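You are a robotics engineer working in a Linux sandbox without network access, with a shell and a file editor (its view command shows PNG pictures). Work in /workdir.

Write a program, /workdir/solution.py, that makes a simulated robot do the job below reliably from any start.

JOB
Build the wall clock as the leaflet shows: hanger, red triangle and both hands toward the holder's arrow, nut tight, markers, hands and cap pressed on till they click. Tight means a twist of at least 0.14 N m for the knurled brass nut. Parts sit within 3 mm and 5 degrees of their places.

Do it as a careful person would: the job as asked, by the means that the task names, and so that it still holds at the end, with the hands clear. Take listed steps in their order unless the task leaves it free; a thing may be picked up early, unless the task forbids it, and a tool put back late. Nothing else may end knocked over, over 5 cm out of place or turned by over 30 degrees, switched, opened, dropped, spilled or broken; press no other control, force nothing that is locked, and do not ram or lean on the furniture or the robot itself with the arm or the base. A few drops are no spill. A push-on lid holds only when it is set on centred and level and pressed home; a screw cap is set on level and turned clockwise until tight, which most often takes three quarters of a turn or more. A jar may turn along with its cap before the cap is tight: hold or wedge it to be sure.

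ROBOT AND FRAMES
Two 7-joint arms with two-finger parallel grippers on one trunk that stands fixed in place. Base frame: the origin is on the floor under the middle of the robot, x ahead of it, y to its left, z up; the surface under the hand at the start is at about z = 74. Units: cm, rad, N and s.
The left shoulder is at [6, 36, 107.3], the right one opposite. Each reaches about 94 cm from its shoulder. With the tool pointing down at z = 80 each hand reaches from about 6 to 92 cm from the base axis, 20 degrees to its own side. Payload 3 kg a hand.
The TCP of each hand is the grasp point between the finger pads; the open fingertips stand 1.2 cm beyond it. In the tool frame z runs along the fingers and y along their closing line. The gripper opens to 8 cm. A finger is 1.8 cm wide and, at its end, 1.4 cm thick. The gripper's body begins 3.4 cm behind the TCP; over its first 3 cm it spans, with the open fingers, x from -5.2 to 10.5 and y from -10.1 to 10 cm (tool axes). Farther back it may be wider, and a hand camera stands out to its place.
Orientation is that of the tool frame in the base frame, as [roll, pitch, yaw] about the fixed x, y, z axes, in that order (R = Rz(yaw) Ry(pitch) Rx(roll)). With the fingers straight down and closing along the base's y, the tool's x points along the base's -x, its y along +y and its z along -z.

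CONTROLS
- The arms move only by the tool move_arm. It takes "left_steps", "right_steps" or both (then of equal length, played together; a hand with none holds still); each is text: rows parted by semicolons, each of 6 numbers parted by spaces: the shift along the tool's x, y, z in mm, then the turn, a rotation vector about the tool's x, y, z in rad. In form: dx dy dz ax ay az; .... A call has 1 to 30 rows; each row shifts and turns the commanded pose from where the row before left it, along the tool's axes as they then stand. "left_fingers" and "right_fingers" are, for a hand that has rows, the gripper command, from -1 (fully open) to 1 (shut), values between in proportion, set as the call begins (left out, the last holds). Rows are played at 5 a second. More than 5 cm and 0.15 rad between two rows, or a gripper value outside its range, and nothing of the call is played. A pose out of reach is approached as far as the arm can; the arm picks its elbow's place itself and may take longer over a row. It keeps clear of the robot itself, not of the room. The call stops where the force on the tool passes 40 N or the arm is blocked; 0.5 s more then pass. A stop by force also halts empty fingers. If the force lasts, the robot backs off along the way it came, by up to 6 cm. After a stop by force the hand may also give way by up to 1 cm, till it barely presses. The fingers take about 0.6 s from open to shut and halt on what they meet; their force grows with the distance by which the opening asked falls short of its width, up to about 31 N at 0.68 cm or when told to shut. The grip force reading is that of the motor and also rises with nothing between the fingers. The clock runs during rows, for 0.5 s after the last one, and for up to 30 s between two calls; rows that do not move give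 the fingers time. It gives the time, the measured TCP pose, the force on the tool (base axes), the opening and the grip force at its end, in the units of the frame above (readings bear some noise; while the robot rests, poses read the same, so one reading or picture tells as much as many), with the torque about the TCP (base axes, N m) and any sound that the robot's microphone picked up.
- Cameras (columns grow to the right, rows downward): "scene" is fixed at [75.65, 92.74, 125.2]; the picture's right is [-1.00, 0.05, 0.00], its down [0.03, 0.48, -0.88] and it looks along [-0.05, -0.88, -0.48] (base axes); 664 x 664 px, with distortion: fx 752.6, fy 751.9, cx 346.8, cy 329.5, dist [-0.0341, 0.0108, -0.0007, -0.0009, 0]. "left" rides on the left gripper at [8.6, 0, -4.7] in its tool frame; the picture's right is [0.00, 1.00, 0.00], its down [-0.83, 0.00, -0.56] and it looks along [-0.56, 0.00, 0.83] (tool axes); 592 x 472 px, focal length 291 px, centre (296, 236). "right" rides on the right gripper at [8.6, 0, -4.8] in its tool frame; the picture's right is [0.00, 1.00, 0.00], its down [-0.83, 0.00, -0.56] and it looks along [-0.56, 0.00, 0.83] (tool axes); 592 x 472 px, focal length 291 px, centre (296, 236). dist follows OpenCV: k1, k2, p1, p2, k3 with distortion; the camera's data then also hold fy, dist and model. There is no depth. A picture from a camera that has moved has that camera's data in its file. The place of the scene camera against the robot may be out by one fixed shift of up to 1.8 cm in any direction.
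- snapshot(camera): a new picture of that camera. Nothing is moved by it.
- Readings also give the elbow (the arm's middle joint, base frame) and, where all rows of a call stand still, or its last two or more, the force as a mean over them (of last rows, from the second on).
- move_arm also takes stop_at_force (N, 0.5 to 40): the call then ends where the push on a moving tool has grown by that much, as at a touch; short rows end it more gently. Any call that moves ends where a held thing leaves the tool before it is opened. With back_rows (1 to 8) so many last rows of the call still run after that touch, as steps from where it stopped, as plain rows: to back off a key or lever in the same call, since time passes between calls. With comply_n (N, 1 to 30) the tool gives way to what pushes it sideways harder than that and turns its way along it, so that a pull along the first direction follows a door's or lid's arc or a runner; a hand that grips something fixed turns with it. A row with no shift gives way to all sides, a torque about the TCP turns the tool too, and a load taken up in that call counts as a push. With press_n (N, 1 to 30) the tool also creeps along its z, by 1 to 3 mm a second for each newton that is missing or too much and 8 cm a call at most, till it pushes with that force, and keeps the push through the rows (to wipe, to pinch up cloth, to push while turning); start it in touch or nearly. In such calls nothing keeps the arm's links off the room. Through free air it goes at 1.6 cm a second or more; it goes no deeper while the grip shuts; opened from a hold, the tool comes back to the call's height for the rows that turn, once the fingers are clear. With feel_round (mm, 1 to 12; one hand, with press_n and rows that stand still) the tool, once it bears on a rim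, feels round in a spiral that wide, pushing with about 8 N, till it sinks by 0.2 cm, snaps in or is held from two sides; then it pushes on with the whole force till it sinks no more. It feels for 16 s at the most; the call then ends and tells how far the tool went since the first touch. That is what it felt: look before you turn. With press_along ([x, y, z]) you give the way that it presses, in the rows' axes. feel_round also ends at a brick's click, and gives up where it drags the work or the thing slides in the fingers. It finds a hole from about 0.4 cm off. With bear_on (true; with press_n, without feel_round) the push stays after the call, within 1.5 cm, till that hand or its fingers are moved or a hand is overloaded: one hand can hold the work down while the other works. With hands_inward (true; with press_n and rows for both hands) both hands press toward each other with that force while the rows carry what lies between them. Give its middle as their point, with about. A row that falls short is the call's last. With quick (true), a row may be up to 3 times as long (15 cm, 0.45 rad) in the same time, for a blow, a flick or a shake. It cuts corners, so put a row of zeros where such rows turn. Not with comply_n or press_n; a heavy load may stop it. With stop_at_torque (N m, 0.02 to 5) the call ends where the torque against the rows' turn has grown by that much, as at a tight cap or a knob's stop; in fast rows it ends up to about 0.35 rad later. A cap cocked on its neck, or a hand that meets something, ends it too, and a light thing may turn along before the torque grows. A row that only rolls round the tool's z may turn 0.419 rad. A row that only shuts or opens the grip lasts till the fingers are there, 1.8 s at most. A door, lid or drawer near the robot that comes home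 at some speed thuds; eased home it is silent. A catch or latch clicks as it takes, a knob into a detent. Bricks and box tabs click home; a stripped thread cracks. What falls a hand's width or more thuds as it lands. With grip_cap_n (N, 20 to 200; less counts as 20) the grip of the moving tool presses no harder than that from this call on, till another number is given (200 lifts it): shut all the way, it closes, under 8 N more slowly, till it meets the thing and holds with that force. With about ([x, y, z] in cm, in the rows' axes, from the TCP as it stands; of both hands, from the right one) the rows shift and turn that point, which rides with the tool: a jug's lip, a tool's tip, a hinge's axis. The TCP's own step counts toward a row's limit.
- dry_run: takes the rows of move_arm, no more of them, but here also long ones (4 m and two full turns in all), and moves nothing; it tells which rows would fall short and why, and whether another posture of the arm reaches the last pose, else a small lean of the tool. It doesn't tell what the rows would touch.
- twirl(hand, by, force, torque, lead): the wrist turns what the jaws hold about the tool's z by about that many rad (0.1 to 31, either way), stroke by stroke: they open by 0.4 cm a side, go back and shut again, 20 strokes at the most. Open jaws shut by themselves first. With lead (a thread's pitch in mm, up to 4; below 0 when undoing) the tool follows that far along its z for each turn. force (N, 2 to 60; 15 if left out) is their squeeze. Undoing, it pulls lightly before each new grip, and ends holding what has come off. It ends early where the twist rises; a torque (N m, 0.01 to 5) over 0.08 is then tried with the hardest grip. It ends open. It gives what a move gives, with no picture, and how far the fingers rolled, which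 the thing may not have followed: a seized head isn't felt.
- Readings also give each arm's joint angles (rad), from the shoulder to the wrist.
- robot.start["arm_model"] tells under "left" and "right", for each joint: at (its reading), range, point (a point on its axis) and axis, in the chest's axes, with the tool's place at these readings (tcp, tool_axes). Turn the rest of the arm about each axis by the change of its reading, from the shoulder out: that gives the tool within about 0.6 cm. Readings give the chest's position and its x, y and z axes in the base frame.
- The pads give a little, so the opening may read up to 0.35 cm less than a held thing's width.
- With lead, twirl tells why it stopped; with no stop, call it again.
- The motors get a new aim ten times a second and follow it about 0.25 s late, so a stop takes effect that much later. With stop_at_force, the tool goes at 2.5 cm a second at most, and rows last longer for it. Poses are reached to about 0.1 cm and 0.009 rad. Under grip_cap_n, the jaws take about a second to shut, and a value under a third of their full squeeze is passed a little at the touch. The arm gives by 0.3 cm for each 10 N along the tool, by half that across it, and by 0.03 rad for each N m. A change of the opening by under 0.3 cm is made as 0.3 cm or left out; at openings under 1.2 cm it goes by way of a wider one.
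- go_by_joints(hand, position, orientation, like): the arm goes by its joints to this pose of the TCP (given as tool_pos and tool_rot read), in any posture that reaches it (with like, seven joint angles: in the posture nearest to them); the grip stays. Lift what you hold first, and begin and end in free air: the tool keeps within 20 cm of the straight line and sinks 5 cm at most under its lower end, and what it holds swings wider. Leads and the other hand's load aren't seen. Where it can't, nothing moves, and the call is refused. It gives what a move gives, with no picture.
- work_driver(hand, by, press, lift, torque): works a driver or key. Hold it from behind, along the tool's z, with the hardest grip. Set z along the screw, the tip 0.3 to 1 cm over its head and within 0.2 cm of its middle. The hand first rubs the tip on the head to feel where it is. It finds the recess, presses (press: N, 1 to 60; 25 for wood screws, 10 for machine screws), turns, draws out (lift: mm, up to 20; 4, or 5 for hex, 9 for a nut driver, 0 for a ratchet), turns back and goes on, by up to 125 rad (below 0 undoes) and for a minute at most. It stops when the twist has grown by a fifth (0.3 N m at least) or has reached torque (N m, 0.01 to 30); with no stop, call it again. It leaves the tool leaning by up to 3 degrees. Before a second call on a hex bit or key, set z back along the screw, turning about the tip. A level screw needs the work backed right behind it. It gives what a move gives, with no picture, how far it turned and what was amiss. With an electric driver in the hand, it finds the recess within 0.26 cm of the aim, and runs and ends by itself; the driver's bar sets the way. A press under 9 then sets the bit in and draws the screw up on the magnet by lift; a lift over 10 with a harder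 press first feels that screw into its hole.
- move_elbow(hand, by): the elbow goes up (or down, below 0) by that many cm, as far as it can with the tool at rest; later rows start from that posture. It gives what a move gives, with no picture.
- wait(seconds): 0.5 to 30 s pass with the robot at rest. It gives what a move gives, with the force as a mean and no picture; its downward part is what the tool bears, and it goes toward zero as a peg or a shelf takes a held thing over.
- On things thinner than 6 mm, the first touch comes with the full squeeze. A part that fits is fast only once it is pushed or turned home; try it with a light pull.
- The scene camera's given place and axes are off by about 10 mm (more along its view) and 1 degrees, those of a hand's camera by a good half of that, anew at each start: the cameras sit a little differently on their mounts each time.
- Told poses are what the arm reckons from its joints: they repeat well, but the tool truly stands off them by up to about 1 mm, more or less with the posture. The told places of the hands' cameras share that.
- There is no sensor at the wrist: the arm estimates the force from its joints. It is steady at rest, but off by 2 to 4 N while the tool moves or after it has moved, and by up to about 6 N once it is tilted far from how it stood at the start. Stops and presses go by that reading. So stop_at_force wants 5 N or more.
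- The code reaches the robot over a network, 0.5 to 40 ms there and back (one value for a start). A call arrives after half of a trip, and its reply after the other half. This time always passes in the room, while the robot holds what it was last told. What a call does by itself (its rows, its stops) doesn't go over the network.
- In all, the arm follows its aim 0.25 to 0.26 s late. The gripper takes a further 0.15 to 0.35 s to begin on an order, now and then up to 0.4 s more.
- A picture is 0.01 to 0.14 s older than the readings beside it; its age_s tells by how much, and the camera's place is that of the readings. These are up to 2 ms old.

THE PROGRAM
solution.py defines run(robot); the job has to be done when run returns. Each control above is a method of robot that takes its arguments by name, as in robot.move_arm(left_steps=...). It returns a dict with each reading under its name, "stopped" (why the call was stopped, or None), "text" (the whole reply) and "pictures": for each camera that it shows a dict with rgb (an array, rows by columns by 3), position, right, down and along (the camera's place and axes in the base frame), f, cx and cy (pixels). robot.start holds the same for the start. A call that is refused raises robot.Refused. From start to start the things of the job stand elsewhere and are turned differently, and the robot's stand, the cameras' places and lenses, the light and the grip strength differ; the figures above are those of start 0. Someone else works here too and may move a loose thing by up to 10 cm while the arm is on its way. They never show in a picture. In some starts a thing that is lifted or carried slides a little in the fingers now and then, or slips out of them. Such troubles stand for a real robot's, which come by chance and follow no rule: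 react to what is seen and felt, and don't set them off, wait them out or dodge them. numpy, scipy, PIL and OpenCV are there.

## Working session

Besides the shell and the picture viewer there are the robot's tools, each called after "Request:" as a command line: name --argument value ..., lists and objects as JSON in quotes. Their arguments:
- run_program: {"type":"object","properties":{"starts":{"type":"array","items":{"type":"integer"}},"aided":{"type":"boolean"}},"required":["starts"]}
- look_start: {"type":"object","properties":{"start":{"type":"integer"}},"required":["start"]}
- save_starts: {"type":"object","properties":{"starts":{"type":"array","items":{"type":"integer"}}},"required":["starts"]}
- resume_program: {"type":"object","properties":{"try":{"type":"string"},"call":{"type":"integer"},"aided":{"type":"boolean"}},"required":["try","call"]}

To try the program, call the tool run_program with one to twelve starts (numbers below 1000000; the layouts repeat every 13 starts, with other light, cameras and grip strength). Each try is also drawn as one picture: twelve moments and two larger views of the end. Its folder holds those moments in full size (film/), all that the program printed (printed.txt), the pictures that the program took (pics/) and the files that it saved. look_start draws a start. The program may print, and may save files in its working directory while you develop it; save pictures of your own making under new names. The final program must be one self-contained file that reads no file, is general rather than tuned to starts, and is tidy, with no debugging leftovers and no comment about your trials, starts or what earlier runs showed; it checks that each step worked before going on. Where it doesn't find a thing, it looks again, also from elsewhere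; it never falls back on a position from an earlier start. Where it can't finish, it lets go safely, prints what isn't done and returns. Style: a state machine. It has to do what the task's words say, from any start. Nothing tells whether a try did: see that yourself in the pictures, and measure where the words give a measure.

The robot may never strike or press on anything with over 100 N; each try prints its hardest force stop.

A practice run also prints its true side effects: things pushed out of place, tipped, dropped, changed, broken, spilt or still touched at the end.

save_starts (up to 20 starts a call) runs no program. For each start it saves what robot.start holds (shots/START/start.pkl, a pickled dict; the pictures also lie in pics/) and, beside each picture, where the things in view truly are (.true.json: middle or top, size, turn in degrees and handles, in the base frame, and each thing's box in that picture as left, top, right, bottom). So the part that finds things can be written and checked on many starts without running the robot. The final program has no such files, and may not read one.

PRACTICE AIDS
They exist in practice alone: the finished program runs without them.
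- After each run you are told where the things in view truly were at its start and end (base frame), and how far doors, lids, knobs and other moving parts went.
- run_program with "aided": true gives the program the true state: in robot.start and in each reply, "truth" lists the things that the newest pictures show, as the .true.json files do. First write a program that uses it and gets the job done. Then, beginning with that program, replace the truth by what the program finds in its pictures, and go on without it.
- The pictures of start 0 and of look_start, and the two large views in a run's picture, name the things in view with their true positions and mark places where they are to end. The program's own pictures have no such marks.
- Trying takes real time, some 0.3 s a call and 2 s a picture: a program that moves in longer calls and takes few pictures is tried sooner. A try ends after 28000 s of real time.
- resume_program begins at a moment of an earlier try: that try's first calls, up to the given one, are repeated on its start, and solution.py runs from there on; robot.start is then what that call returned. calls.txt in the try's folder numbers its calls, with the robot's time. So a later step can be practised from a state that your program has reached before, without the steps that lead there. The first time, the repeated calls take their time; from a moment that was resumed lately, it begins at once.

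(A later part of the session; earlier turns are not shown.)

```bash
cd /workdir && cat src/p1*.py src/p2*.py src/p3*.py
```

```text
"""Builds the wall clock kit with two arms, in the order of the leaflet.

The program is a state machine (class Job).  Every part is found in the hand cameras' pictures
by colour, measured by its edges, looked at again in the fingers and checked on its seat.

Units are cm, rad and N.  A thing's pose is [x, y, z, tilt about x, tilt about y, yaw].  A
hand's pose is [x, y, z, azimuth, lean, roll]: its camera stands out toward the azimuth, and
its fingers lean that way from straight down.
"""
from copy import copy
from dataclasses import dataclass
from enum import Enum

import cv2
import numpy as np
from numpy.lib.stride_tricks import sliding_window_view
from scipy.ndimage import gaussian_filter1d, maximum_filter1d
from scipy.optimize import least_squares
from scipy.spatial.transform import Rotation

# ----------------------------------------------------------------------------------- geometry

UP = np.array([0.0, 0.0, 1.0])
TURN = 2 * np.pi


def rotation(*vector):
    return Rotation.from_rotvec(vector).as_matrix()


def heading(angle):
    return np.array([np.cos(angle), np.sin(angle), 0.0])


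def bearing(vector):
    return np.arctan2(vector[1], vector[0])


def wrap(angle, period=TURN):
    return (angle + period / 2) % period - period / 2


def gap(a, b):
    """Distance between two places as seen from above."""
    return float(np.hypot(a[0] - b[0], a[1] - b[1]))


def level(place, yaw=0.0):
    """Pose of a thing that stands level."""
    return np.array([place[0], place[1], place[2], 0.0, 0.0, yaw])


def thing_axes(pose):
    return rotation(pose[3], pose[4], 0) @ rotation(0, 0, pose[5])


def thing_pose(place, axes):
    hinge = np.cross(UP, axes[:, 2])
    size = np.linalg.norm(hinge)
    tilt = hinge * np.arctan2(size, axes[2, 2]) / size if size > 1e-9 else np.zeros(3)
    return np.r_[place, tilt[:2], bearing(rotation(*-tilt) @ axes[:, 0])]


def tilt_of(pose):
    return float(np.hypot(pose[3], pose[4]))


def on(pose, points):
    """Base frame places of points given in a thing's own frame."""
    return np.asarray(points, float) @ thing_axes(pose).T + pose[:3]


def hand_axes(azimuth, lean=0.0, roll=0.0):
    return (rotation(0, 0, azimuth) @ np.diag([1.0, -1.0, -1.0])
            @ rotation(0, lean, 0) @ rotation(roll, 0, 0))


def hand_pose(place, azimuth, lean=0.0, point=(0, 0, 0), roll=0.0):
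    """The pose that brings a point of the tool frame to a place."""
    return np.r_[np.asarray(place[:3]) - hand_axes(azimuth, lean, roll) @ point, azimuth, lean, roll]


def moved(pose, shift=(0, 0, 0), up=0.0):
    return np.r_[pose[:3] + shift + up * UP, pose[3:]]


# ------------------------------------------------------------------------- outlines of things

# An edge lies between two faces, given by the elevations of their normals in degrees.  It
# counts where it stands against the background; a crease also where both faces are in view.
FOOT, BRIM = (-90, 0), (0, 90)
TOP, UNDERSIDE = (90, 90), (-90, -90)


class Shape:
    """The edges of a thing in its own frame.  Level edges run counter-clockwise."""

    def __init__(self, tint=None, lid=0.0):
        self.tint = tint
        self.lid = lid                # radius of a disc round the origin that hides what is under it
        self.points = np.zeros((0, 3))
        self.tangents = np.zeros((0, 3))
        self.normals = np.zeros((0, 2, 3))
        self.creases = np.zeros(0, bool)
        self.walls = []

    def _add(self, points, tangents, faces, crease):
        rise = np.radians(faces)[None, :, None]
        normals = np.cos(rise) * np.cross(tangents, UP)[:, None] + np.sin(rise) * UP
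        self.points = np.vstack([self.points, points])
        self.tangents = np.vstack([self.tangents, tangents])
        self.normals = np.vstack([self.normals, normals])
        self.creases = np.r_[self.creases, np.full(len(points), crease or faces[0] == faces[1])]
        return self

    def ring(self, radius, z, faces=TOP, centre=(0, 0), count=32, crease=False):
        angle = np.arange(count) * TURN / count
        cos, sin, zero = np.cos(angle), np.sin(angle), np.zeros(count)
        points = np.c_[centre[0] + radius * cos, centre[1] + radius * sin, zero + z]
        return self._add(points, np.c_[-sin, cos, zero], faces, crease)

    def line(self, start, end, z, faces=TOP, count=12):
        start, end = np.r_[start, z], np.r_[end, z]
        share = 0.05 + 0.9 * (np.arange(count)[:, None] + 0.5) / count
        along = (end - start) / np.linalg.norm(end - start)
        return self._add(start + share * (end - start), np.tile(along, (count, 1)), faces, False)

    def polygon(self, corners, z, faces=TOP, count=12):
        for start, end in zip(corners, corners[1:] + corners[:1]):
            self.line(start, end, z, faces, count)
        return self

    def wall(self, radius, low, high, count=5):
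        """The two flanks of a cylinder round the z axis."""
        self.walls.append((radius, low + (high - low) * (np.arange(count) + 0.5) / count))
        return self

    def stud(self, profile, creases=False):
        """A convex turned body; the profile lists (radius, z) from its foot to its top."""
        steps = np.diff(profile, axis=0)
        rises = [-90, *np.degrees(np.arctan2(-steps[:, 0], steps[:, 1])), 90]
        for k, (radius, z) in enumerate(profile):
            self.ring(radius, z, (rises[k], rises[k + 1]), crease=creases)
        return self.wall(*profile[0], profile[1][1])

    def tube(self, radius, height, bore):
        return self.stud([(radius, 0), (radius, height)], True).ring(bore, height).ring(bore, 0, UNDERSIDE)

    def outline(self, eye):
        """Points and tangents of the edges that an eye sees, all in the thing's frame."""
        facing = (self.normals * (eye - self.points)[:, None]).sum(2) > 0
        seen = (facing[:, 0] != facing[:, 1]) | (facing[:, 0] & self.creases)
        points, tangents = [self.points[seen]], [self.tangents[seen]]
        away = np.hypot(eye[0], eye[1])
        for radius, heights in self.walls:
            if away > radius + 0.15 * abs(eye[2]):
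                for sign in (1, -1):
                    flank = heading(bearing(eye) + sign * np.arccos(radius / away))
                    points.append(radius * flank + heights[:, None] * UP)
                    tangents.append(np.tile(UP, (len(heights), 1)))
        points, tangents = np.vstack(points), np.vstack(tangents)
        if self.lid and eye[2] > 0:
            crossing = points + (eye - points) * points[:, 2:] / (points[:, 2:] - eye[2])
            seen = (points[:, 2] >= 0) | (np.linalg.norm(crossing, axis=1) > self.lid)
            points, tangents = points[seen], tangents[seen]
        return points, tangents


def rectangle(length, width):
    x, y = length / 2, width / 2
    return [(x, -y), (x, y), (-x, y), (-x, -y)]


def circle(radius, z=0.0, count=24):
    return np.array([radius * heading(k * TURN / count) + z * UP for k in range(count)])


# ------------------------------------------------- the kit (heights are above the table's top)

WARM, DARK = (0.7, 0.0, -0.7), (-0.58, -0.58, -0.58)      # how wood and rubber differ from the rest

HOLDER_TOP = 0.87
HOLDER_FACE = rectangle(23.54, 21.05)
HOLDER = Shape(WARM).polygon(HOLDER_FACE, 0, BRIM, count=25)
POCKET = np.array([-1.25, 0.0, 0.03])                     # in the holder's frame; x is the arrow
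POCKET_FLOOR, POCKET_WALL = HOLDER_TOP + POCKET[2], 1.7
POSTS = [POCKET + (x, y, 0) for x, y in rectangle(11.04, 11.04)]
ARROW = np.array([[9.5, 0.5, 0], [9.5, -0.5, 0], [10.2, 0, 0]])

SHAFT_BRASS, SHAFT_SLEEVE, SHAFT_TIP = 4.2, 5.25, 6.7     # their tops, above the movement's foot
MOVEMENT_FACE, MOVEMENT_TOP = rectangle(5.57, 5.57), 1.92
IN_POCKET = Shape().polygon(MOVEMENT_FACE, MOVEMENT_TOP, BRIM, 16).wall(0.395, 2.3, 4.1).wall(0.26, 4.4, 5.2)
HANGER = Shape().line((3.2, -0.8), (5.2, -0.8), 0.1).line((5.2, -0.8), (5.2, 0.8), 0.1) \
    .line((5.2, 0.8), (3.2, 0.8), 0.1).ring(0.4, 0.1, centre=(4.2, 0), count=12)

DIAL_RADIUS, DIAL_THICK, STAND_RADIUS = 9.5, 1.0, 5.0
DIAL_STAND, DIAL_SEAT = 7.0, 4.3                          # its face, on the stand and in place
TRIANGLE = [(4.27, -1.22), (6.36, 0.0), (4.27, 1.22)]
HOLES = circle(7.8, count=12)                             # counter-clockwise from the triangle
GOLD_HOLES, WHITE_HOLES = (0, 3, 9, 6), (1, 2, 11, 4, 10, 8, 5, 7)        # the far ones first
PIN, PIN_RADIUS = 0.75, 0.24


def dial_shape(filled=(), bare=False):
    """The dial, with its face's middle as origin and markers standing in some holes."""
    shape = Shape().ring(DIAL_RADIUS, 0, BRIM, count=120).ring(DIAL_RADIUS, -DIAL_THICK, FOOT, count=120)
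    for k, hole in enumerate(HOLES[:, :2]):
        gold = k in GOLD_HOLES
        if k in filled:
            shape.ring(0.75 if gold else 0.45, 1.08, (45, 90), hole, 12, crease=True)
            shape.ring(0.95 if gold else 0.65, 0.88, TOP, hole, 12)
        else:
            shape.ring(1.17 if gold else 0.62, 0, TOP, hole, 16).ring(0.285, 0, TOP, hole, 10)
    return (shape.ring(0.43, 0, count=16) if bare else shape).polygon(TRIANGLE, 0, count=6)


@dataclass(eq=False)
class Tray:
    name: str
    size: tuple
    top: float


BOARD = Tray("parts board", (25, 11), 0.8)
BLOCK = Tray("marker block", (25, 8.4), 1.4)
ON_SIDE, FLIPPED = np.pi / 2, np.pi - 1e-3


@dataclass(eq=False)
class Part:
    """A part that is pinched, with the middle of its underside as origin."""
    name: str
    colour: str
    radius: float                  # where it is pinched
    height: float
    shape: Shape
    seat: float                    # where it ends
    bite: float                    # how far below its top the fingertips reach
    sink: tuple                    # heights over its seat: to which it is lowered, and at which it is on
    tray: Tray = None
    slots: list = ()               # where it waits, in the tray's frame
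    rests: tuple = (0.0,)          # the tilts at which it may lie after a fall
    holes: tuple = (None,)         # of the dial, which take it; None is the middle
    pin: float = 0.0
    body: float = 0.0              # half the width of a case under the pinched part
    blade: float = 0.0             # how far a blade or hanger stands out along its x
    clicks: bool = False

    @property
    def extent(self):
        return max(self.radius, self.blade)

    @property
    def hull(self):
        """Points on it, of which one is the lowest however it lies."""
        if self.body:
            return np.array([(x, y, 0) for x, y in MOVEMENT_FACE] + [(self.blade, 0, 0.1)])
        tip = np.vstack([circle(0.17, 0.07 - self.pin, 8), -self.pin * UP])
        return np.vstack([circle(self.radius), circle(self.radius, self.height), tip, (self.blade, 0, 0.1)])

    @property
    def skin(self):
        """Points that show its colour from all sides."""
        if self.body:
            return circle(0.75 * self.body, MOVEMENT_TOP, 8)
        spine = [(share * self.blade, 0, 0.12) for share in (0.35, 0.5, 0.65, 0.8) if self.blade]
        return np.vstack([circle(0.68 * self.radius, 0.6 * self.height, 8), *spine])


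def marker(name, colour, radius, columns, holes, propped):
    shape = Shape(lid=radius).stud([(radius, 0), (radius, 0.8), (radius - 0.2, 1.0)], creases=True) \
        .wall(PIN_RADIUS, -0.55, -0.05, 4).ring(0.12, -0.72, (-90, -30), count=8)
    return Part(name, colour, radius, 1.0, shape, seat=4.36, bite=0.68, sink=(0.1, 0.4), tray=BLOCK,
                slots=[(-10.5 + 4.2 * k, y, 0) for k in columns for y in (-2.2, 2.2)],
                rests=(0.0, propped, ON_SIDE, FLIPPED), holes=holes, pin=PIN)


def clock_hand(name, colour, bore, widths, length, slot, seat, on_at):
    corners = [(1.0, -widths[0]), (length - 0.78, -widths[1]), (length, 0), (length - 0.78, widths[1]), (1.0, widths[0])]
    shape = Shape().tube(0.7, 0.8, bore)
    for start, end, count in zip(corners, corners[1:], (14, 4, 4, 14)):
        shape.line(start, end, 0.15, BRIM, count).line(start, end, 0.08, FOOT, count)
    return Part(name, colour, 0.7, 0.8, shape, seat, bite=0.6, sink=(0.0, on_at), tray=BOARD, slots=[slot],
                rests=(0.0, ON_SIDE, FLIPPED), blade=length, clicks=True)


MOVEMENT = Part("movement", "black", 0.395, SHAFT_BRASS,
                Shape().polygon(MOVEMENT_FACE, MOVEMENT_TOP, BRIM, 16).polygon(MOVEMENT_FACE, 0.17, FOOT, 16),
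                seat=POCKET_FLOOR, bite=0.95, sink=(-0.15, 0.35), rests=(0.0, 0.2, 0.45), body=2.8, blade=5.3)
SPACER = Part("red spacer", "red", 1.4, 0.4, Shape().tube(1.4, 0.4, 0.45),
              seat=2.9, bite=0.65, sink=(0.35, 1.0), tray=BOARD, slots=[(-9, 2.75, 0.8)])
WASHER = Part("washer", "steel", 1.05, 0.16, Shape().ring(1.05, 0.16).ring(0.455, 0.16),
              seat=4.3, bite=0.5, sink=(0.42, 0.55), tray=BOARD, slots=[(-3, 2.75, 0.8)])
NUT = Part("nut", "brass", 1.1, 0.8, Shape().tube(1.11, 0.8, 0.435),
           seat=4.46, bite=0.6, sink=(0.3, 0.56), tray=BOARD, slots=[(3, 2.75, 0)], rests=(0.0, ON_SIDE))
GOLD = marker("gold marker", "brass", 0.95, (0, 1), GOLD_HOLES, propped=0.72)
WHITE = marker("white marker", "white", 0.65, (2, 3, 4, 5), WHITE_HOLES, propped=0.96)
HOUR = clock_hand("hour hand", "orange", 0.273, (0.455, 0.38), 4.38, (-10, -2.75, 0), 5.4, 0.45)
MINUTE = clock_hand("minute hand", "white", 0.171, (0.35, 0.27), 6.38, (1, -2.75, 0), 6.25, 0.9)
CAP = Part("cap", "black", 0.65, 1.1, Shape().stud([(0.65, 0), (0.65, 0.8), (0.5, 0.99), (0.2, 1.09)]),
           seat=7.1, bite=0.85, sink=(0.0, 0.3), tray=BOARD, slots=[(9, 2.75, 0)],
           rests=(0.0, ON_SIDE, FLIPPED), clicks=True)
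SMALL_PARTS = (SPACER, WASHER, NUT, GOLD, WHITE, HOUR, MINUTE, CAP)
```

```bash
cd /workdir && cat src/p4*.py src/p5*.py
```

```text
# ------------------------------------------------------------------------------------- vision

CAMERA = np.array([8.6, 0.0, -4.72])                      # nominal mount, in the tool frame
CAMERA_AXES = rotation(0, -0.5974, 0) @ rotation(0, 0, np.pi / 2)
PAD_EDGES = [((0.709, 0.75, 1.094), (0.709, 0.25, 1.094)),            # y counts from the pad's face
             ((0.915, 0.94, -0.35), (0.915, 0.94, 0.65)),
             ((-0.65, 0.801, -0.613), (0.6, 0.801, -0.613)),
             ((-0.863, 0.25, -0.559), (-0.863, 0.65, -0.559))]

# Hue (degrees), saturation and brightness, once the table has been made neutral and 1 bright.
COLOURS = {
    "wood": ((18, 52), (0.24, 1.0), (0.45, 9)),
    "red": ((-22, 14), (0.3, 1.0), (0.3, 9)),
    "orange": ((12, 31), (0.62, 1.0), (0.3, 9)),
    "brass": ((31, 56), (0.56, 1.0), (0.25, 9)),
    "steel": ((-999, 999), (0.0, 0.2), (0.4, 1.5)),
    "white": ((-999, 999), (0.0, 0.2), (0.75, 9)),
    "black": ((-999, 999), (0.0, 0.45), (0.0, 0.5)),
    "blue": ((175, 270), (0.25, 1.0), (0.1, 9)),
}


def likeness(rgb, colour):
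    """How much each pixel is of a colour, from 0 to 1."""
    hue, saturation, value = np.moveaxis(cv2.cvtColor(rgb, cv2.COLOR_RGB2HSV), -1, 0)
    channels = ((hue + 60) % 360 - 60, saturation, value)
    share = 1.0
    for x, (low, high), soft in zip(channels, COLOURS[colour], (5, 0.08, 0.15)):
        share = share * np.clip(1 + np.minimum(x - low, high - x) / soft, 0, 1)
    return share.astype(np.float32)


def table_colour(rgb):
    """The colour of the table, which fills most of an overview."""
    pixels = rgb[:280:3, ::3].reshape(-1, 3).astype(np.float32) + 1
    colour = np.median(pixels, 0)
    for _ in range(3):
        stray = np.ptp(pixels / colour, axis=1) + 0.3 * np.abs((pixels / colour).mean(1) - 1)
        colour = np.median(pixels[stray < np.median(stray)], 0)
    return colour.astype(np.float32)


class View:
    """A hand camera's picture, with the camera's place corrected by its mount error."""

    def __init__(self, picture, hand, opening, white, mount):
        self.rgb, self.white = np.asarray(picture["rgb"], np.float32) / white, white
        self.hand, self.opening = hand, opening
        self.focal = picture["f"]
        self.centre = np.array([picture["cx"], picture["cy"]]) - 0.5
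        self.told_eye = np.array(picture["position"], float)
        u, _, vt = np.linalg.svd(np.array([picture["right"], picture["down"], picture["along"]]).T)
        self.told_axes = u @ vt
        self.offset = (self.told_eye - hand[:3]) @ hand_axes(*hand[3:])
        self.set_mount(mount)
        self.free = self._beside_fingers()

    def set_mount(self, mount):
        self.eye = self.told_eye + self.told_axes @ mount[:3]
        self.axes = self.told_axes @ rotation(*mount[3:6])

    def _beside_fingers(self):
        free = np.zeros(self.rgb.shape[:2], np.uint8)
        free[3:(432 if self.opening > 3.5 else -3), 3:-3] = 1
        pad = [(x, y, z) for x in (-1.0, 1.0) for y in (0.03, 1.5) for z in (-0.7, 1.25)]
        link = [(x, y, z) for x in (-1.2, 1.3) for y, z in ((0.2, -0.5), (1.5, -0.3), (1.5, -3.4), (4.0, -3.4))]
        return self._blanked(free, [self.from_tool((np.array(body) + [0, self.opening / 2, 0]) * [1, side, 1])
                                    for side in (1, -1) for body in (pad, link)])

    def _blanked(self, free, bodies):
        for corners in bodies:
            cv2.fillConvexPoly(free, cv2.convexHull(np.round(self.project(corners)).astype(np.int32)), 0)
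        return free

    def without(self, bodies):
        """The same view, blind to some convex bodies that are given by their corners."""
        view = copy(self)
        view.free = self._blanked(self.free.copy(), bodies)
        return view

    def from_tool(self, points):
        """Base frame places of tool frame points, as the told camera place has them."""
        return (np.asarray(points) - self.offset) @ CAMERA_AXES @ self.told_axes.T + self.told_eye

    def project(self, points):
        seen = (points - self.eye) @ self.axes
        return seen[..., :2] / np.maximum(seen[..., 2:], 0.1) * self.focal + self.centre

    def cast(self, pixel, z):
        """Where the ray of a pixel meets a level plane."""
        ray = self.axes @ np.r_[(pixel - self.centre) / self.focal, 1.0]
        return self.eye + ray * (z - self.eye[2]) / ray[2]

    def scale(self, place):
        """Pixels per cm at a place."""
        return self.focal / max((place[:3] - self.eye) @ self.axes[:, 2], 1.0)

    def sample(self, pixels, image=None):
        pixels = np.asarray(pixels, np.float32)
        return cv2.remap(self.rgb if image is None else image, pixels, None, cv2.INTER_LINEAR)

    def sees(self, pixels):
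        return self.sample(pixels[None], self.free)[0] > 0

    def share(self, points, colour):
        """How much the points that are in view are of a colour."""
        pixels = self.project(np.asarray(points))
        pixels = pixels[self.sees(pixels)]
        return float(likeness(self.sample(pixels[None]), colour).mean()) if len(pixels) else 0.0

    def across(self, points, tangents):
        """Pixels of edge points, and the picture's directions across the edges."""
        pixels = self.project(points)
        along = self.project(points + 0.01 * tangents) - pixels
        normals = np.c_[-along[:, 1], along[:, 0]]
        return pixels, normals / np.maximum(np.linalg.norm(normals, axis=1, keepdims=True), 1e-9)

    def edges(self, pixels, normals, reach, tint=None):
        """The strongest edge within reach of each pixel, and whether there is one."""
        steps = np.arange(-reach - 2, reach + 2.01, 0.5)
        along = np.c_[normals[:, 1], -normals[:, 0]][:, None]
        line = pixels[:, None] + steps[None, :, None] * normals[:, None]
        profile = sum(self.sample(line + k * along) for k in (-0.8, 0, 0.8)) / 3
        slope = 2 * gaussian_filter1d(profile, 1.5, axis=1, order=1)
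        strength = np.linalg.norm(slope, axis=2) if tint is None else -slope @ np.array(tint)
        best = np.argmax(strength[:, 4:-4], 1) + 4
        before, peak, after = (strength[np.arange(len(best)), best + k] for k in (-1, 0, 1))
        bend = np.minimum(before - 2 * peak + after, -1e-9)
        found = (peak >= before) & (peak >= after) & (peak > 0.025)
        offset = steps[best] + 0.25 * np.clip((before - after) / bend, -1, 1)
        return pixels + offset[:, None] * normals, found


def visible_outline(view, shape, pose):
    """A shape's edge points that the view shows: in its frame, as pixels, and their normals."""
    axes = thing_axes(pose)
    points, tangents = shape.outline((view.eye - pose[:3]) @ axes)
    pixels, normals = view.across(points @ axes.T + pose[:3], tangents @ axes.T)
    seen = view.sees(pixels)
    return points[seen], pixels[seen], normals[seen]


def level_grid(middle, span, cell):
    grid = np.arange(-span, span + 1) * cell
    return np.dstack([*np.meshgrid(middle[0] + grid, middle[1] + grid), np.full((len(grid),) * 2, middle[2])])


def match(view, colour, patch, near, radius, yaws=(0.0,), cell=0.25, rim=0.75):
    """Where a level patch of a colour, set off from what is round it, fits best.

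    Returns the pose and a score from 0 (no contrast) to 1.
    """
    half = int((np.linalg.norm(patch, axis=1).max() + rim) / cell) + 1
    plane = level_grid(near, int(radius / cell) + half, cell)
    pixels = view.project(plane)
    plan = likeness(view.sample(pixels), colour) * view.sample(pixels, view.free)
    brush = cv2.getStructuringElement(cv2.MORPH_ELLIPSE, (2 * round(rim / cell) + 1,) * 2)
    best = (level(near), -1.0)
    for yaw in yaws:
        inside = np.zeros((2 * half + 1,) * 2, np.float32)
        corners = np.array(patch)[:, :2] @ rotation(0, 0, yaw)[:2, :2].T / cell + half
        cv2.fillPoly(inside, [np.round(16 * corners).astype(np.int32)], 1.0, shift=4)
        around = cv2.dilate(inside, brush) - inside
        scores = cv2.matchTemplate(plan, inside / inside.sum() - around / around.sum(), cv2.TM_CCORR)
        _, score, _, (column, row) = cv2.minMaxLoc(scores)
        if score > best[1]:
            best = (level(plane[row + half, column + half], yaw), score)
    return best


class Plan:
    """A view laid on a level plane, for trying a part's outline at all shifts at once."""

    def __init__(self, view, part, middle, reach, cell):
        self.eye, self.part, self.middle, self.cell = view.eye, part, middle, cell
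        self.margin = int((1.5 * part.extent + 1.5) / cell)
        pixels = view.project(level_grid(middle, reach + self.margin, cell))
        rgb, free = view.sample(pixels), view.sample(pixels, view.free).astype(np.float32)
        dy, dx = np.gradient(cv2.GaussianBlur(rgb, (0, 0), 0.8), axis=(0, 1))
        slopes = np.array([np.linalg.norm(dx * np.cos(a) + dy * np.sin(a), axis=2) for a in np.arange(8) * np.pi / 8])
        edges = np.clip((slopes - np.roll(slopes, 4, 0)) / (slopes + 0.02), 0, 1)
        maps = np.array([*(edges * free), likeness(rgb, part.colour) * free, free], np.float32)
        self.maps = sliding_window_view(maps, (2 * reach + 1,) * 2, axis=(1, 2))

    def laid(self, points):
        share = (self.middle[2] - self.eye[2]) / (points[:, 2:] - self.eye[2])
        return (self.eye + share * (points - self.eye) - self.middle)[:, :2] / self.cell + self.margin

    def mean(self, layer, spots):
        columns, rows = np.clip(np.round(spots).astype(int), 0, 2 * self.margin).T
        return self.maps[layer, rows, columns].sum(0) / np.maximum(self.maps[-1, rows, columns].sum(0), 0.7 * len(rows))

    def scores(self, pose):
        points, tangents = self.part.shape.outline((self.eye - pose[:3]) @ thing_axes(pose))
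        spots = self.laid(on(pose, points))
        along = self.laid(on(pose, points + 0.01 * tangents)) - spots
        across = np.round(np.arctan2(along[:, 0], -along[:, 1]) * 8 / np.pi).astype(int) % 8
        return self.mean(across, spots) * np.minimum(1, 1.4 * self.mean(-2, self.laid(on(pose, self.part.skin))))


def scan(views, part, poses, radius):
    """Which of some poses near each other, shifted by up to a radius, fits edges and colour best.

    Returns the pose and a score from 0 to 1.
    """
    middle = np.mean([on(pose, part.skin).mean(0) for pose in poses], 0)
    cell = 1 / min(views[0].scale(middle), 16)
    reach = int(radius / cell) + 1
    plans = [Plan(view, part, middle, reach, cell) for view in views]
    best = (poses[0], -1.0)
    for pose in poses:
        _, score, _, corner = cv2.minMaxLoc(np.mean([plan.scores(pose) for plan in plans], 0))
        if score > best[1]:
            best = (moved(pose, np.r_[(np.array(corner) - reach) * cell, 0]), score)
    return best


def snap(view, shape, pose, radius):
    """Shifts a pose, by up to a radius, to where its outline lies on the most edges."""
    _, pixels, normals = visible_outline(view, shape, pose)
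    if len(pixels) < 8:
        return pose
    smooth = cv2.GaussianBlur(view.rgb, (0, 0), 0.8)
    reach = max(2, int(radius * view.scale(pose)))
    shifts = np.mgrid[-reach:reach + 1, -reach:reach + 1].reshape(2, -1).T
    shifts = shifts[np.linalg.norm(shifts, axis=1) <= reach]
    spots = pixels[None] + shifts[:, None]
    slope = view.sample(spots + 0.7 * normals, smooth) - view.sample(spots - 0.7 * normals, smooth)
    score = np.sqrt(np.linalg.norm(slope, axis=2)).mean(1)
    return moved(pose, view.cast(view.project(pose[:3]) + shifts[np.argmax(score)], pose[2]) - pose[:3])


def softened(misses, width):
    """Misses shrunk beyond a width, so that stray edges weigh little in a least squares fit."""
    return np.sign(misses) * width * np.sqrt(np.log1p((misses / width) ** 2))


def fit(views, shape, pose, spread, reach=(4, 2.5, 1.5, 1.5)):
    """Lays a shape's outline on the edges in some views.

    spread tells how far each number of the pose may be off (0 holds it).  Returns the pose
    and the share of the outline that was found.
    """
    start, spread = np.array(pose, float), np.array(spread, float)
    loose = spread > 0
    numbers, support = start.copy(), 0.0
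    for pixels_off in reach:
        sightings, expected = [], 0
        for view in views:
            points, pixels, normals = visible_outline(view, shape, numbers)
            if len(points):
                grain = max(1.0, view.scale(start) / 20)      # from close by, half a millimetre counts as a pixel
                edge, found = view.edges(pixels, normals, pixels_off * grain, shape.tint)
                sightings.append((view, points[found], edge[found], normals[found] / grain))
                expected += len(points)
        if sum(len(sighting[1]) for sighting in sightings) < 10:
            return start, 0.0

        def misses(change):
            numbers[loose] = start[loose] + change * spread[loose]
            off = np.concatenate([((view.project(on(numbers, points)) - edge) * normals).sum(1)
                                  for view, points, edge, normals in sightings])
            return np.r_[softened(off, max(0.7, pixels_off / 2.5)), change]

        result = least_squares(misses, (numbers - start)[loose] / spread[loose], xtol=1e-4, ftol=1e-4)
        support = np.count_nonzero(np.abs(misses(result.x)[:-loose.sum()]) < 0.73) / expected
    return numbers, support


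# ----------------------------------------------------------------------------- finding things

HALF_TURN = np.radians(np.arange(-90, 90, 3))
ROUGH = (8, 5, 3, 2)                                      # edge reaches from a coarse match on


def find_board(view, face, near, radius, heights=(0.0,)):
    """A wooden board with its top at the height of near; its yaw is known up to half a turn."""
    pose, score = max((match(view, "wood", face, near[:3] + height * UP, radius, HALF_TURN)
                       for height in heights), key=lambda found: found[1])
    pose, support = fit([view], Shape(WARM).polygon(face, 0, count=20), pose,
                        (1, 1, 0.05 + np.ptp(heights), 0, 0, 0.1), (5, 3, 2))
    return pose if score > 0.7 and support > 0.6 else None


def find_holder(view, near, radius):
    """The holder, with its x along the arrow, in the view of a camera not yet calibrated."""
    pose = find_board(view, HOLDER_FACE, near, radius, heights=(-2, -1, 0, 1, 2))
    if pose is None:
        return None
    for candidate in (pose, pose + [0, 0, 0, 0, 0, np.pi]):
        if view.share(on(candidate, ARROW), "red") > 0.3:
            return level(candidate, wrap(candidate[5]))
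    return None


def find_dial(view, near, radius):
    """The dial without markers, its face at about the height of near."""
    pose, score = match(view, "blue", circle(DIAL_RADIUS), near, radius, rim=1.0)
    if score < 0.3:
        return None
    pose = snap(view, Shape().ring(DIAL_RADIUS, 0, count=90), pose, 2.0)
    rings = np.vstack([HOLES[k] + circle(0.75) for k in GOLD_HOLES])
    triangle = np.array([(4.7, 0.5, 0), (4.7, -0.5, 0), (4.7, 0, 0), (5.2, 0, 0), (5.7, 0, 0)])
    poses = [level(pose, yaw) for yaw in np.radians(np.arange(-180, 180, 1.5))]
    pose = max(poses, key=lambda p: view.share(on(p, rings), "wood") + view.share(on(p, triangle), "red"))
    pose, support = fit([view], dial_shape(bare=True), pose, (1, 1, 1, 0.01, 0.01, 0.1), (2.5, 2, 1.5, 1.5))
    return pose if support > 0.5 and view.share(on(pose, triangle), "red") > 0.2 else None


def find_movement(view, near, radius):
    """Roughly where the movement stands on its foot, at the height of near."""
    pose, score = match(view, "black", MOVEMENT_FACE, near[:3] + 1.6 * UP, radius, HALF_TURN[15:45], 0.15, 0.9)
    pose = snap(view, MOVEMENT.shape, moved(pose, up=-1.6), 1.2)
    pose, support = fit([view], MOVEMENT.shape, pose, (1, 1, 0.3, 0, 0, 0.3), ROUGH)
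    return pose if score > 0.5 and support > 0.5 else None


def face_hanger(views, pose):
    """Turns the movement's pose by quarter turns till its x points at the hanger."""
    poses = [pose + [0, 0, 0, 0, 0, k * np.pi / 2] for k in range(4)]
    evidence = []
    for candidate in poses:
        seen = []
        for view in views:
            _, pixels, normals = visible_outline(view, HANGER, candidate)
            steps = np.arange(-3, 3.1, 0.5)[None, :, None] * normals[:, None]
            if len(pixels):
                profile = view.sample(pixels[:, None] + steps, cv2.GaussianBlur(view.rgb, (0, 0), 1.0))
                seen.extend(np.linalg.norm(profile[:, 3:] - profile[:, :-3], axis=2).max(1))
        evidence.append(np.percentile(seen, 40) if seen else 0.0)
    runner_up, best = np.argsort(evidence)[-2:]
    return poses[best] if evidence[best] > 1.6 * evidence[runner_up] else None


def find_stock(view, tray, near, radius):
    """A tray's pose, and by kind the poses of the parts that wait in their places on it."""
    pose = find_board(view, rectangle(*tray.size), near, radius)
    if pose is None:
        return None
    ways = []
    for way in (pose, pose + [0, 0, 0, 0, 0, np.pi]):
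        found = {part: [scan([view], part, [level(place, way[5])], 0.4) for place in on(way, part.slots)]
                 for part in SMALL_PARTS if part.tray is tray}
        ways.append((way, {part: [p for p, score in own if score > 0.25] for part, own in found.items()}))
    return max(ways, key=lambda way: sum(map(len, way[1].values())))


def resting_poses(part, place, fine=False):
    """The ways in which a part can lie on level ground, with its middle over a place."""
    spins = np.arange(0, np.pi / 2 if part.body else TURN, 0.07 if fine else 0.2)
    poses = []
    for tilt in part.rests:
        if np.sin(tilt) < 0.1:
            turns = [(spin, 0) for spin in spins] if part.blade else [(0, 0)]
        elif part.body:
            turns = [(way, spin) for way in np.arange(0, TURN, np.pi / 4) for spin in np.arange(0, 1.5, 0.26)]
        else:
            turns = [(way, spin * np.pi / 2) for way in np.arange(0, TURN, np.pi / 12)
                     for spin in ((1, -1) if part.blade else (0,))]
        for way, spin in turns:
            axes = rotation(0, 0, way) @ rotation(0, tilt, 0) @ rotation(0, 0, spin)
            middle = axes[:, 2] * min(part.height, MOVEMENT_TOP) / 2
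            poses.append(thing_pose(place[:3] - [middle[0], middle[1], (part.hull @ axes[2]).min()], axes))
    return poses


def finger_edges(opening):
    """Points and tangents, in the tool frame, on the edges of the dark finger pads."""
    share = np.linspace(0, 1, 6)[:, None]
    points, tangents = [], []
    for side in (1, -1):
        for start, end in np.array(PAD_EDGES) + [0, opening / 2, 0]:
            points.append((start + share * (end - start)) * [1, side, 1])
            tangents.append(np.tile((end - start) * [side, 1, side], (len(share), 1)))
    return np.vstack(points), np.vstack(tangents)


def calibrate(views, holder, mount):
    """Finds a camera's mount error, and the holder's pose, from the holder's and the pads' edges.

    Returns both, and the share of those edges that they explain.
    """
    numbers, offset = np.r_[mount, holder], np.mean([view.offset for view in views], 0)
    for view in views:
        view.offset = offset
    for holder_reach, pad_reach in ((3, 0), (1.6, 0), (0.8, 0), (0.3, 0), (0.2, 10), (0.2, 5), (0.15, 3), (0.15, 2)):
        sightings, expected = [], 0
        for view in views:
            view.set_mount(numbers)
            points, pixels, normals = visible_outline(view, HOLDER, numbers[6:])
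            reach = max(2.0, holder_reach * view.scale(numbers[6:]))
            if len(points):
                edge, found = view.edges(pixels, normals, reach, WARM)
                sightings.append((view, True, points[found], edge[found], normals[found], reach))
                expected += len(points)
            if pad_reach:
                points, tangents = finger_edges(view.opening)
                points, ahead = view.from_tool(points), view.from_tool(points + tangents)
                pixels, normals = view.across(points, ahead - points)
                edge, found = view.edges(pixels, normals, pad_reach, DARK)
                sightings.append((view, False, points[found], edge[found], normals[found], pad_reach))
                expected += len(points)

        def misses(trial):
            parts = []
            for view, of_holder, points, edge, normals, reach in sightings:
                view.set_mount(trial)
                off = ((view.project(on(trial[6:], points) if of_holder else points) - edge) * normals).sum(1)
                parts.append(softened(off * (0.5 if of_holder else 1.0), max(0.3, reach / 7)))
            return np.concatenate(parts)

        numbers = least_squares(misses, numbers, x_scale=[1, 1, 1, 0.03, 0.03, 0.03] * 2, ftol=1e-5).x
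    return numbers[:6], numbers[6:], np.count_nonzero(np.abs(misses(numbers)) < 0.45) / expected
```

```bash
cd /workdir && cat src/p6*.py src/p7*.py
```

```text
# ----------------------------------------------------------------------------------- the arms

FULL_GRIP, SOFT_GRIP = 200, 20
FULL_STRETCH = 70.7


class Trouble(Exception):
    """A step did not go as meant; a fresh look may mend it."""


def tip_depth(lean):
    """How far the lowest point of the fingertips lies under the TCP."""
    return 0.5 * abs(np.sin(lean)) + 0.8 * np.cos(lean) + 0.4


def rows_between(start, end, count):
    """Rows for move_arm that lead a hand evenly from one pose to another."""
    rows, axes = [], hand_axes(*start[3:])
    for k in range(1, count + 1):
        after = hand_axes(*(start + (end - start) * k / count)[3:])
        shift = 10 * (end - start)[:3] @ axes / count
        rows.append(np.r_[shift, Rotation.from_matrix(axes.T @ after).as_rotvec()])
        axes = after
    return rows


class Link:
    """The robot, its latest readings, and the sounds heard since they were last cleared."""

    def __init__(self, robot):
        self.robot, self.reply, self.sounds = robot, robot.start, ""

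    def play(self, rows, **options):
        """Plays rows for some arms together; returns why they were stopped, if they were."""
        for k in range(0, max(map(len, rows.values())), 30):
            steps = {f"{arm.side}_steps": "; ".join(" ".join(f"{x:.5f}" for x in row) for row in own[k:k + 30])
                     for arm, own in rows.items()}
            self.reply = self.robot.move_arm(**steps, **options)
            self.sounds += f" {self.reply.get('heard') or ''}"
            if self.reply["stopped"]:
                return self.reply["stopped"]
        return None

    def follow(self, paths, step=4.5, swing=0.13, rest=1, **options):
        """Leads some arms together from where they are through lists of poses."""
        rows = {arm: [] for arm in paths}
        now = {arm: arm.pose for arm in paths}
        for poses in zip(*paths.values()):
            ways = np.array([pose - now[arm] for arm, pose in zip(paths, poses)])
            count = int(max(np.linalg.norm(ways[:, :3], axis=1).max() / step,
                            np.linalg.norm(ways[:, 3:], axis=1).max() / swing)) + 1
            for arm, pose in zip(paths, poses):
                rows[arm] += rows_between(now[arm], pose, count)
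                now[arm] = pose
        return self.play({arm: own + [np.zeros(6)] * rest for arm, own in rows.items()}, **options)

    def clicked(self):
        return "snap" in self.sounds or "click" in self.sounds


class Arm:
    """One arm with its camera, and the holder's pose as this arm reckons it."""

    def __init__(self, link, side):
        self.link, self.side = link, side
        self.sign = 1 if side == "left" else -1
        self.shoulder = np.array([6.0, 36.0 * self.sign, 107.3])
        self.white, self.mount, self.holder = None, np.zeros(6), None
        self.table = 74.0

    def reading(self, name):
        return np.array(self.link.reply[f"{self.side}_{name}"], float)

    @property
    def pose(self):
        place = self.reading("tool_pos")
        axes = Rotation.from_euler("xyz", self.reading("tool_rot")).as_matrix()
        wound = self.outward(place) + self.sign * (np.pi + self.reading("joint angles")[6])
        azimuth = wound + wrap(bearing(axes[:, 0]) - wound)
        return np.r_[place, azimuth, np.arcsin(axes[2, 0]), np.arctan2(-axes[2, 1], -axes[2, 2])]

    @property
    def opening(self):
        return float(self.reading("opening"))

    @property
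    def load(self):
        """The upward force on the tool."""
        return self.reading("wrist_force")[2]

    def outward(self, place):
        return bearing(place[:3] - self.shoulder)

    def wound(self, azimuth, place):
        """The same azimuth, counted within the wrist's range."""
        middle = self.outward(place) + self.sign * 2.36
        return middle + wrap(azimuth - middle)

    def stretch(self, pose):
        """How far the wrist joint lies from the shoulder."""
        along = hand_axes(*pose[3:])[:, 2]
        back = self.shoulder - (pose[:3] - 20.7 * along)
        return np.hypot(np.linalg.norm(np.cross(back, along)) - 8.8, back @ along)

    def reaches(self, pose, twist=2.8):
        wrist = pose[3] - self.outward(pose) - self.sign * 2.36
        return self.stretch(pose) <= FULL_STRETCH and abs(wrist) <= twist

    def fingers(self, opening):
        return {} if opening is None else {f"{self.side}_fingers": 1 - min(opening, 8.0) / 4}

    def go(self, *poses, opening=None, **options):
        """Moves through free air."""
        stopped = self.link.follow({self: poses}, **self.fingers(opening), **options)
        if stopped:
            raise Trouble(f"the {self.side} arm was stopped: {stopped}")
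        if np.linalg.norm((self.pose - poses[-1])[:3]) > 1.5:
            raise Trouble(f"the {self.side} arm fell short")

    def travel(self, pose, above=12.0, **options):
        """Moves up to a height above the table, across, and down."""
        now, height = self.pose, self.table + above
        way = [moved(p, up=height - p[2]) for p in (now, pose) if p[2] < height - 0.2]
        self.go(*way, pose, **options)

    def rise(self, by, **options):
        self.go(moved(self.pose, up=by), step=1.5, **options)

    def lower(self, pose, force=6, step=0.12):
        """Moves gently; returns whether something was in the way."""
        return bool(self.link.follow({self: [pose]}, step=step, stop_at_force=force))

    def nudge(self, down):
        """Shifts the commanded pose down, whatever the hand bears on."""
        now = self.pose
        return self.link.play({self: rows_between(now, moved(now, up=-down), 1) + [np.zeros(6)] * 2})

    def ease(self, idle):
        """Backs off till the hand hardly presses."""
        for _ in range(4):
            if self.load - idle > 4:
                self.nudge(-0.035 * (self.load - idle))

    def feel(self, width, force):
        """Feels round, in a spiral of that width, for the hole under what is held."""
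        down = -UP @ hand_axes(*self.pose[3:])
        self.link.play({self: [np.zeros(6)] * 3}, press_n=force, feel_round=10 * width,
                       press_along=[float(x) for x in down])

    def twist(self, angle, step, **options):
        """Rolls the hand round its fingers; clockwise from above where they point down."""
        count = int(abs(angle) / step + 0.999)
        if abs(angle) > 0.02:
            self.link.play({self: [np.r_[np.zeros(5), angle / count]] * count + [np.zeros(6)] * 2}, **options)

    def grip(self, force=FULL_GRIP):
        self.link.play({self: [np.zeros(6)] * 8}, grip_cap_n=force, **self.fingers(0))

    def open(self, opening):
        self.link.play({self: [np.zeros(6)] * 4}, **self.fingers(opening))

    def park(self):
        place = np.array([50.0, 50.0 * self.sign, self.table + 28])
        if gap(self.pose, place) > 2:
            self.travel(hand_pose(place, self.pose[3] if self.reaches(np.r_[place, self.pose[3:]])
                                  else self.outward(place)), above=20)

    def viewpoint(self, target, distance, azimuth, lean=0.6, roll=0.0, aside=0.0):
        """The pose that shows a target from a distance; with a lean of 0.6 it looks straight down."""
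        sight = rotation(0, aside, 0) @ CAMERA_AXES[:, 2]
        return hand_pose(target, azimuth, lean, CAMERA + distance * sight, roll)

    def look(self):
        picture = self.link.robot.snapshot(camera=self.side)["pictures"][self.side]
        white = table_colour(picture["rgb"]) if self.white is None else self.white
        return View(picture, self.pose, self.opening, white, self.mount)


class Hold:
    """A thing in a hand: its place and axes in the tool frame."""

    def __init__(self, arm, pose, width):
        self.arm, self.width = arm, width
        self.update(arm.pose, pose)
        self.place[1] = 0.0

    def update(self, hand, pose):
        axes = hand_axes(*hand[3:])
        self.place, self.axes = (pose[:3] - hand[:3]) @ axes, axes.T @ thing_axes(pose)

    @property
    def pose(self):
        hand = self.arm.pose
        axes = hand_axes(*hand[3:])
        return thing_pose(hand[:3] + axes @ self.place, axes @ self.axes)

    @property
    def firm(self):
        return -0.5 < self.arm.opening - self.width < 0.2

    def hand_for(self, place, yaw=None):
        """The hand's pose that sets the thing level at a place, turned to a yaw if one is given."""
        lean = np.arctan2(self.axes[0, 2], -self.axes[2, 2])
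        azimuth = self.arm.outward(place) if yaw is None else yaw - bearing(hand_axes(0, lean) @ self.axes[:, 0])
        return hand_pose(place, self.arm.wound(azimuth, place), lean, self.place)

    def look(self, view, shape):
        """Measures the thing in the fingers, where it may have slid."""
        expected = self.pose
        pose, support = fit([view], shape, expected, (0.08, 0.08, 0, 0, 0, 0.05), (3, 2, 1.5))
        if support < 0.5 or gap(pose, expected) > 0.15:
            pose, support = fit([view], shape, snap(view, shape, expected, 0.7), (0.3, 0.3, 0.3, 0.15, 0.15, 0.15), ROUGH)
        if support > 0.4:
            self.update(view.hand, pose)
        return support > 0.4


# ----------------------------------------------------------------------------------- planning

# Views of the holder for calibration: azimuth from the arm's own, distance, lean, roll, aside.
CALIBRATION_VIEWS = {
    "left": [(-0.3, 22, 0.35, 0.3, 0), (0, 24, 0.8, 0, -0.2), (0, 20, 0.4, 0, 0), (0, 28, 0.1, 0, 0),
             (0.8, 22, 0.3, 0, 0), (1.6, 22, 0.5, 0, 0), (1.6, 25, 0.1, -0.2, 0), (2.4, 24, 0, 0.2, 0),
             (3.14, 22, -0.2, 0, 0), (3.14, 28, 0, 0, 0)],
    "right": [(0.3, 22, 0.45, -0.3, 0), (0, 24, 0.8, 0, -0.2), (0, 20, 0.4, 0, 0), (0, 28, 0.4, 0, 0),
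              (-0.8, 22, 0.4, 0.2, 0), (-1.6, 25, 0.1, 0.3, 0), (-2.4, 26, -0.2, 0.2, 0),
              (-3.14, 25, -0.35, 0, 0), (-3.14, 28, -0.2, 0, 0)]}
OVERVIEWS = {"left": [(64, 34), (70, 46), (70, 22)], "right": [(66, -10), (68, -24), (62, 2)]}

HAND_BODY = np.array([(x, y, -3.4) for x in (-2.5, 2.5) for y in np.linspace(-10, 10, 11)]
                     + [(-5.2, y, -4.5) for y in (-3, 0, 3)] + [(x, y, -3.4) for x in (7, 10.5) for y in (-2.5, 2.5)])
SHAFT_GRIP = 4.45                   # the TCP above the movement's foot
PART_LEAN = 0.35
POCKET_PLAY = 0.033                 # how far the movement can turn in its pocket, either way
NUT_STROKE, FREE_THREAD = 4.3, 28.0
PECKS = [(0, 0), (0, 0), (0.06, 0), (-0.03, 0.05), (-0.03, -0.05), (-0.1, 0), (0.05, -0.09), (0.05, 0.09)]
CRADLE_OPENING = {"left": 6.0, "right": 1.3}
LEFT_CRADLE_LEAN, RIGHT_CRADLE_LEANS = 0.55, (0.7, 0.76, 0.82, 0.87)
SEATED_LINES = np.radians([62, 72])  # through both hands at the holder: in reach, clear of its posts


def movement_grasp(arm, movement, seat, dial):
    """A grasp on the brass shaft that also reaches the pocket, clear of the dial."""
    grasps = []
    for azimuth in np.radians(np.arange(0, 300, 5)):
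        for lean in np.arange(0, 0.5, 0.04):
            pose = np.r_[movement[:3] + SHAFT_GRIP * UP, azimuth, lean, 0]
            placed = np.r_[seat[:3] + SHAFT_GRIP * UP, azimuth + wrap(seat[5] - movement[5]), lean, 0]
            if arm.reaches(pose) and arm.reaches(placed):
                body = pose[:3] + HAND_BODY @ hand_axes(azimuth, lean).T
                room = np.maximum(body[:, 2] - dial[2], np.hypot(*(body - dial[:3]).T[:2]) - DIAL_RADIUS).min()
                grasps.append((lean + 0.05 * abs(azimuth - np.pi / 2) + max(0, 0.8 - room), pose))
                break
    if not grasps:
        raise Trouble("the movement is out of reach")
    return min(grasps, key=lambda grasp: grasp[0])[1]


def part_grasp(arm, part, pose, azimuth, seat):
    """The grasp of a small part with the least lean that reaches both it and its seat."""
    for lean in np.arange(PART_LEAN, 0.62, 0.03):
        rise = (part.height - part.bite + tip_depth(lean)) * UP
        grasp = np.r_[pose[:3] + rise, arm.wound(azimuth, pose), lean, 0]
        turned = azimuth - pose[5] + seat[5] if part.blade else arm.outward(seat)
        if arm.reaches(grasp) and arm.reaches(np.r_[seat[:3] + rise, arm.wound(turned, seat), lean, 0]):
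            return grasp
    return None


def cradle(arm, dial, line, lean, slack=0.0):
    """The pose in which a hand's open fingers form a ramp under the dial's rim.

    line points from the right hand to the left one, and both cameras face the dial's middle.
    """
    away = np.sqrt(DIAL_RADIUS ** 2 - (CRADLE_OPENING[arm.side] / 2) ** 2) - 0.1 + slack
    touch = dial[:3] - DIAL_THICK * UP + arm.sign * away * heading(line)
    return hand_pose(touch, line + np.pi * (arm.sign > 0), lean, (0.88, 0, -0.4))


def dial_grasp(left, right, dial, turn):
    """How far to push the dial toward the right hand first, the hands' line, and the right lean."""
    for push in np.r_[0, np.arange(0.6, 5.5, 0.2)]:
        for lean in RIGHT_CRADLE_LEANS:
            place = dial[:3] - push * heading(right.outward(dial))
            lines = [line for line in np.arange(0.4, right.outward(place) + 0.6, 0.02)
                     if all(arm.stretch(moved(cradle(arm, place, line, own), up=up)) <= FULL_STRETCH
                            for arm, own in ((left, LEFT_CRADLE_LEAN), (right, lean)) for up in (0, 3))]
            if lines:
                return push, min(lines, key=lambda line: abs(line + turn - SEATED_LINES.mean())), lean
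    raise Trouble("the dial is out of reach")
```

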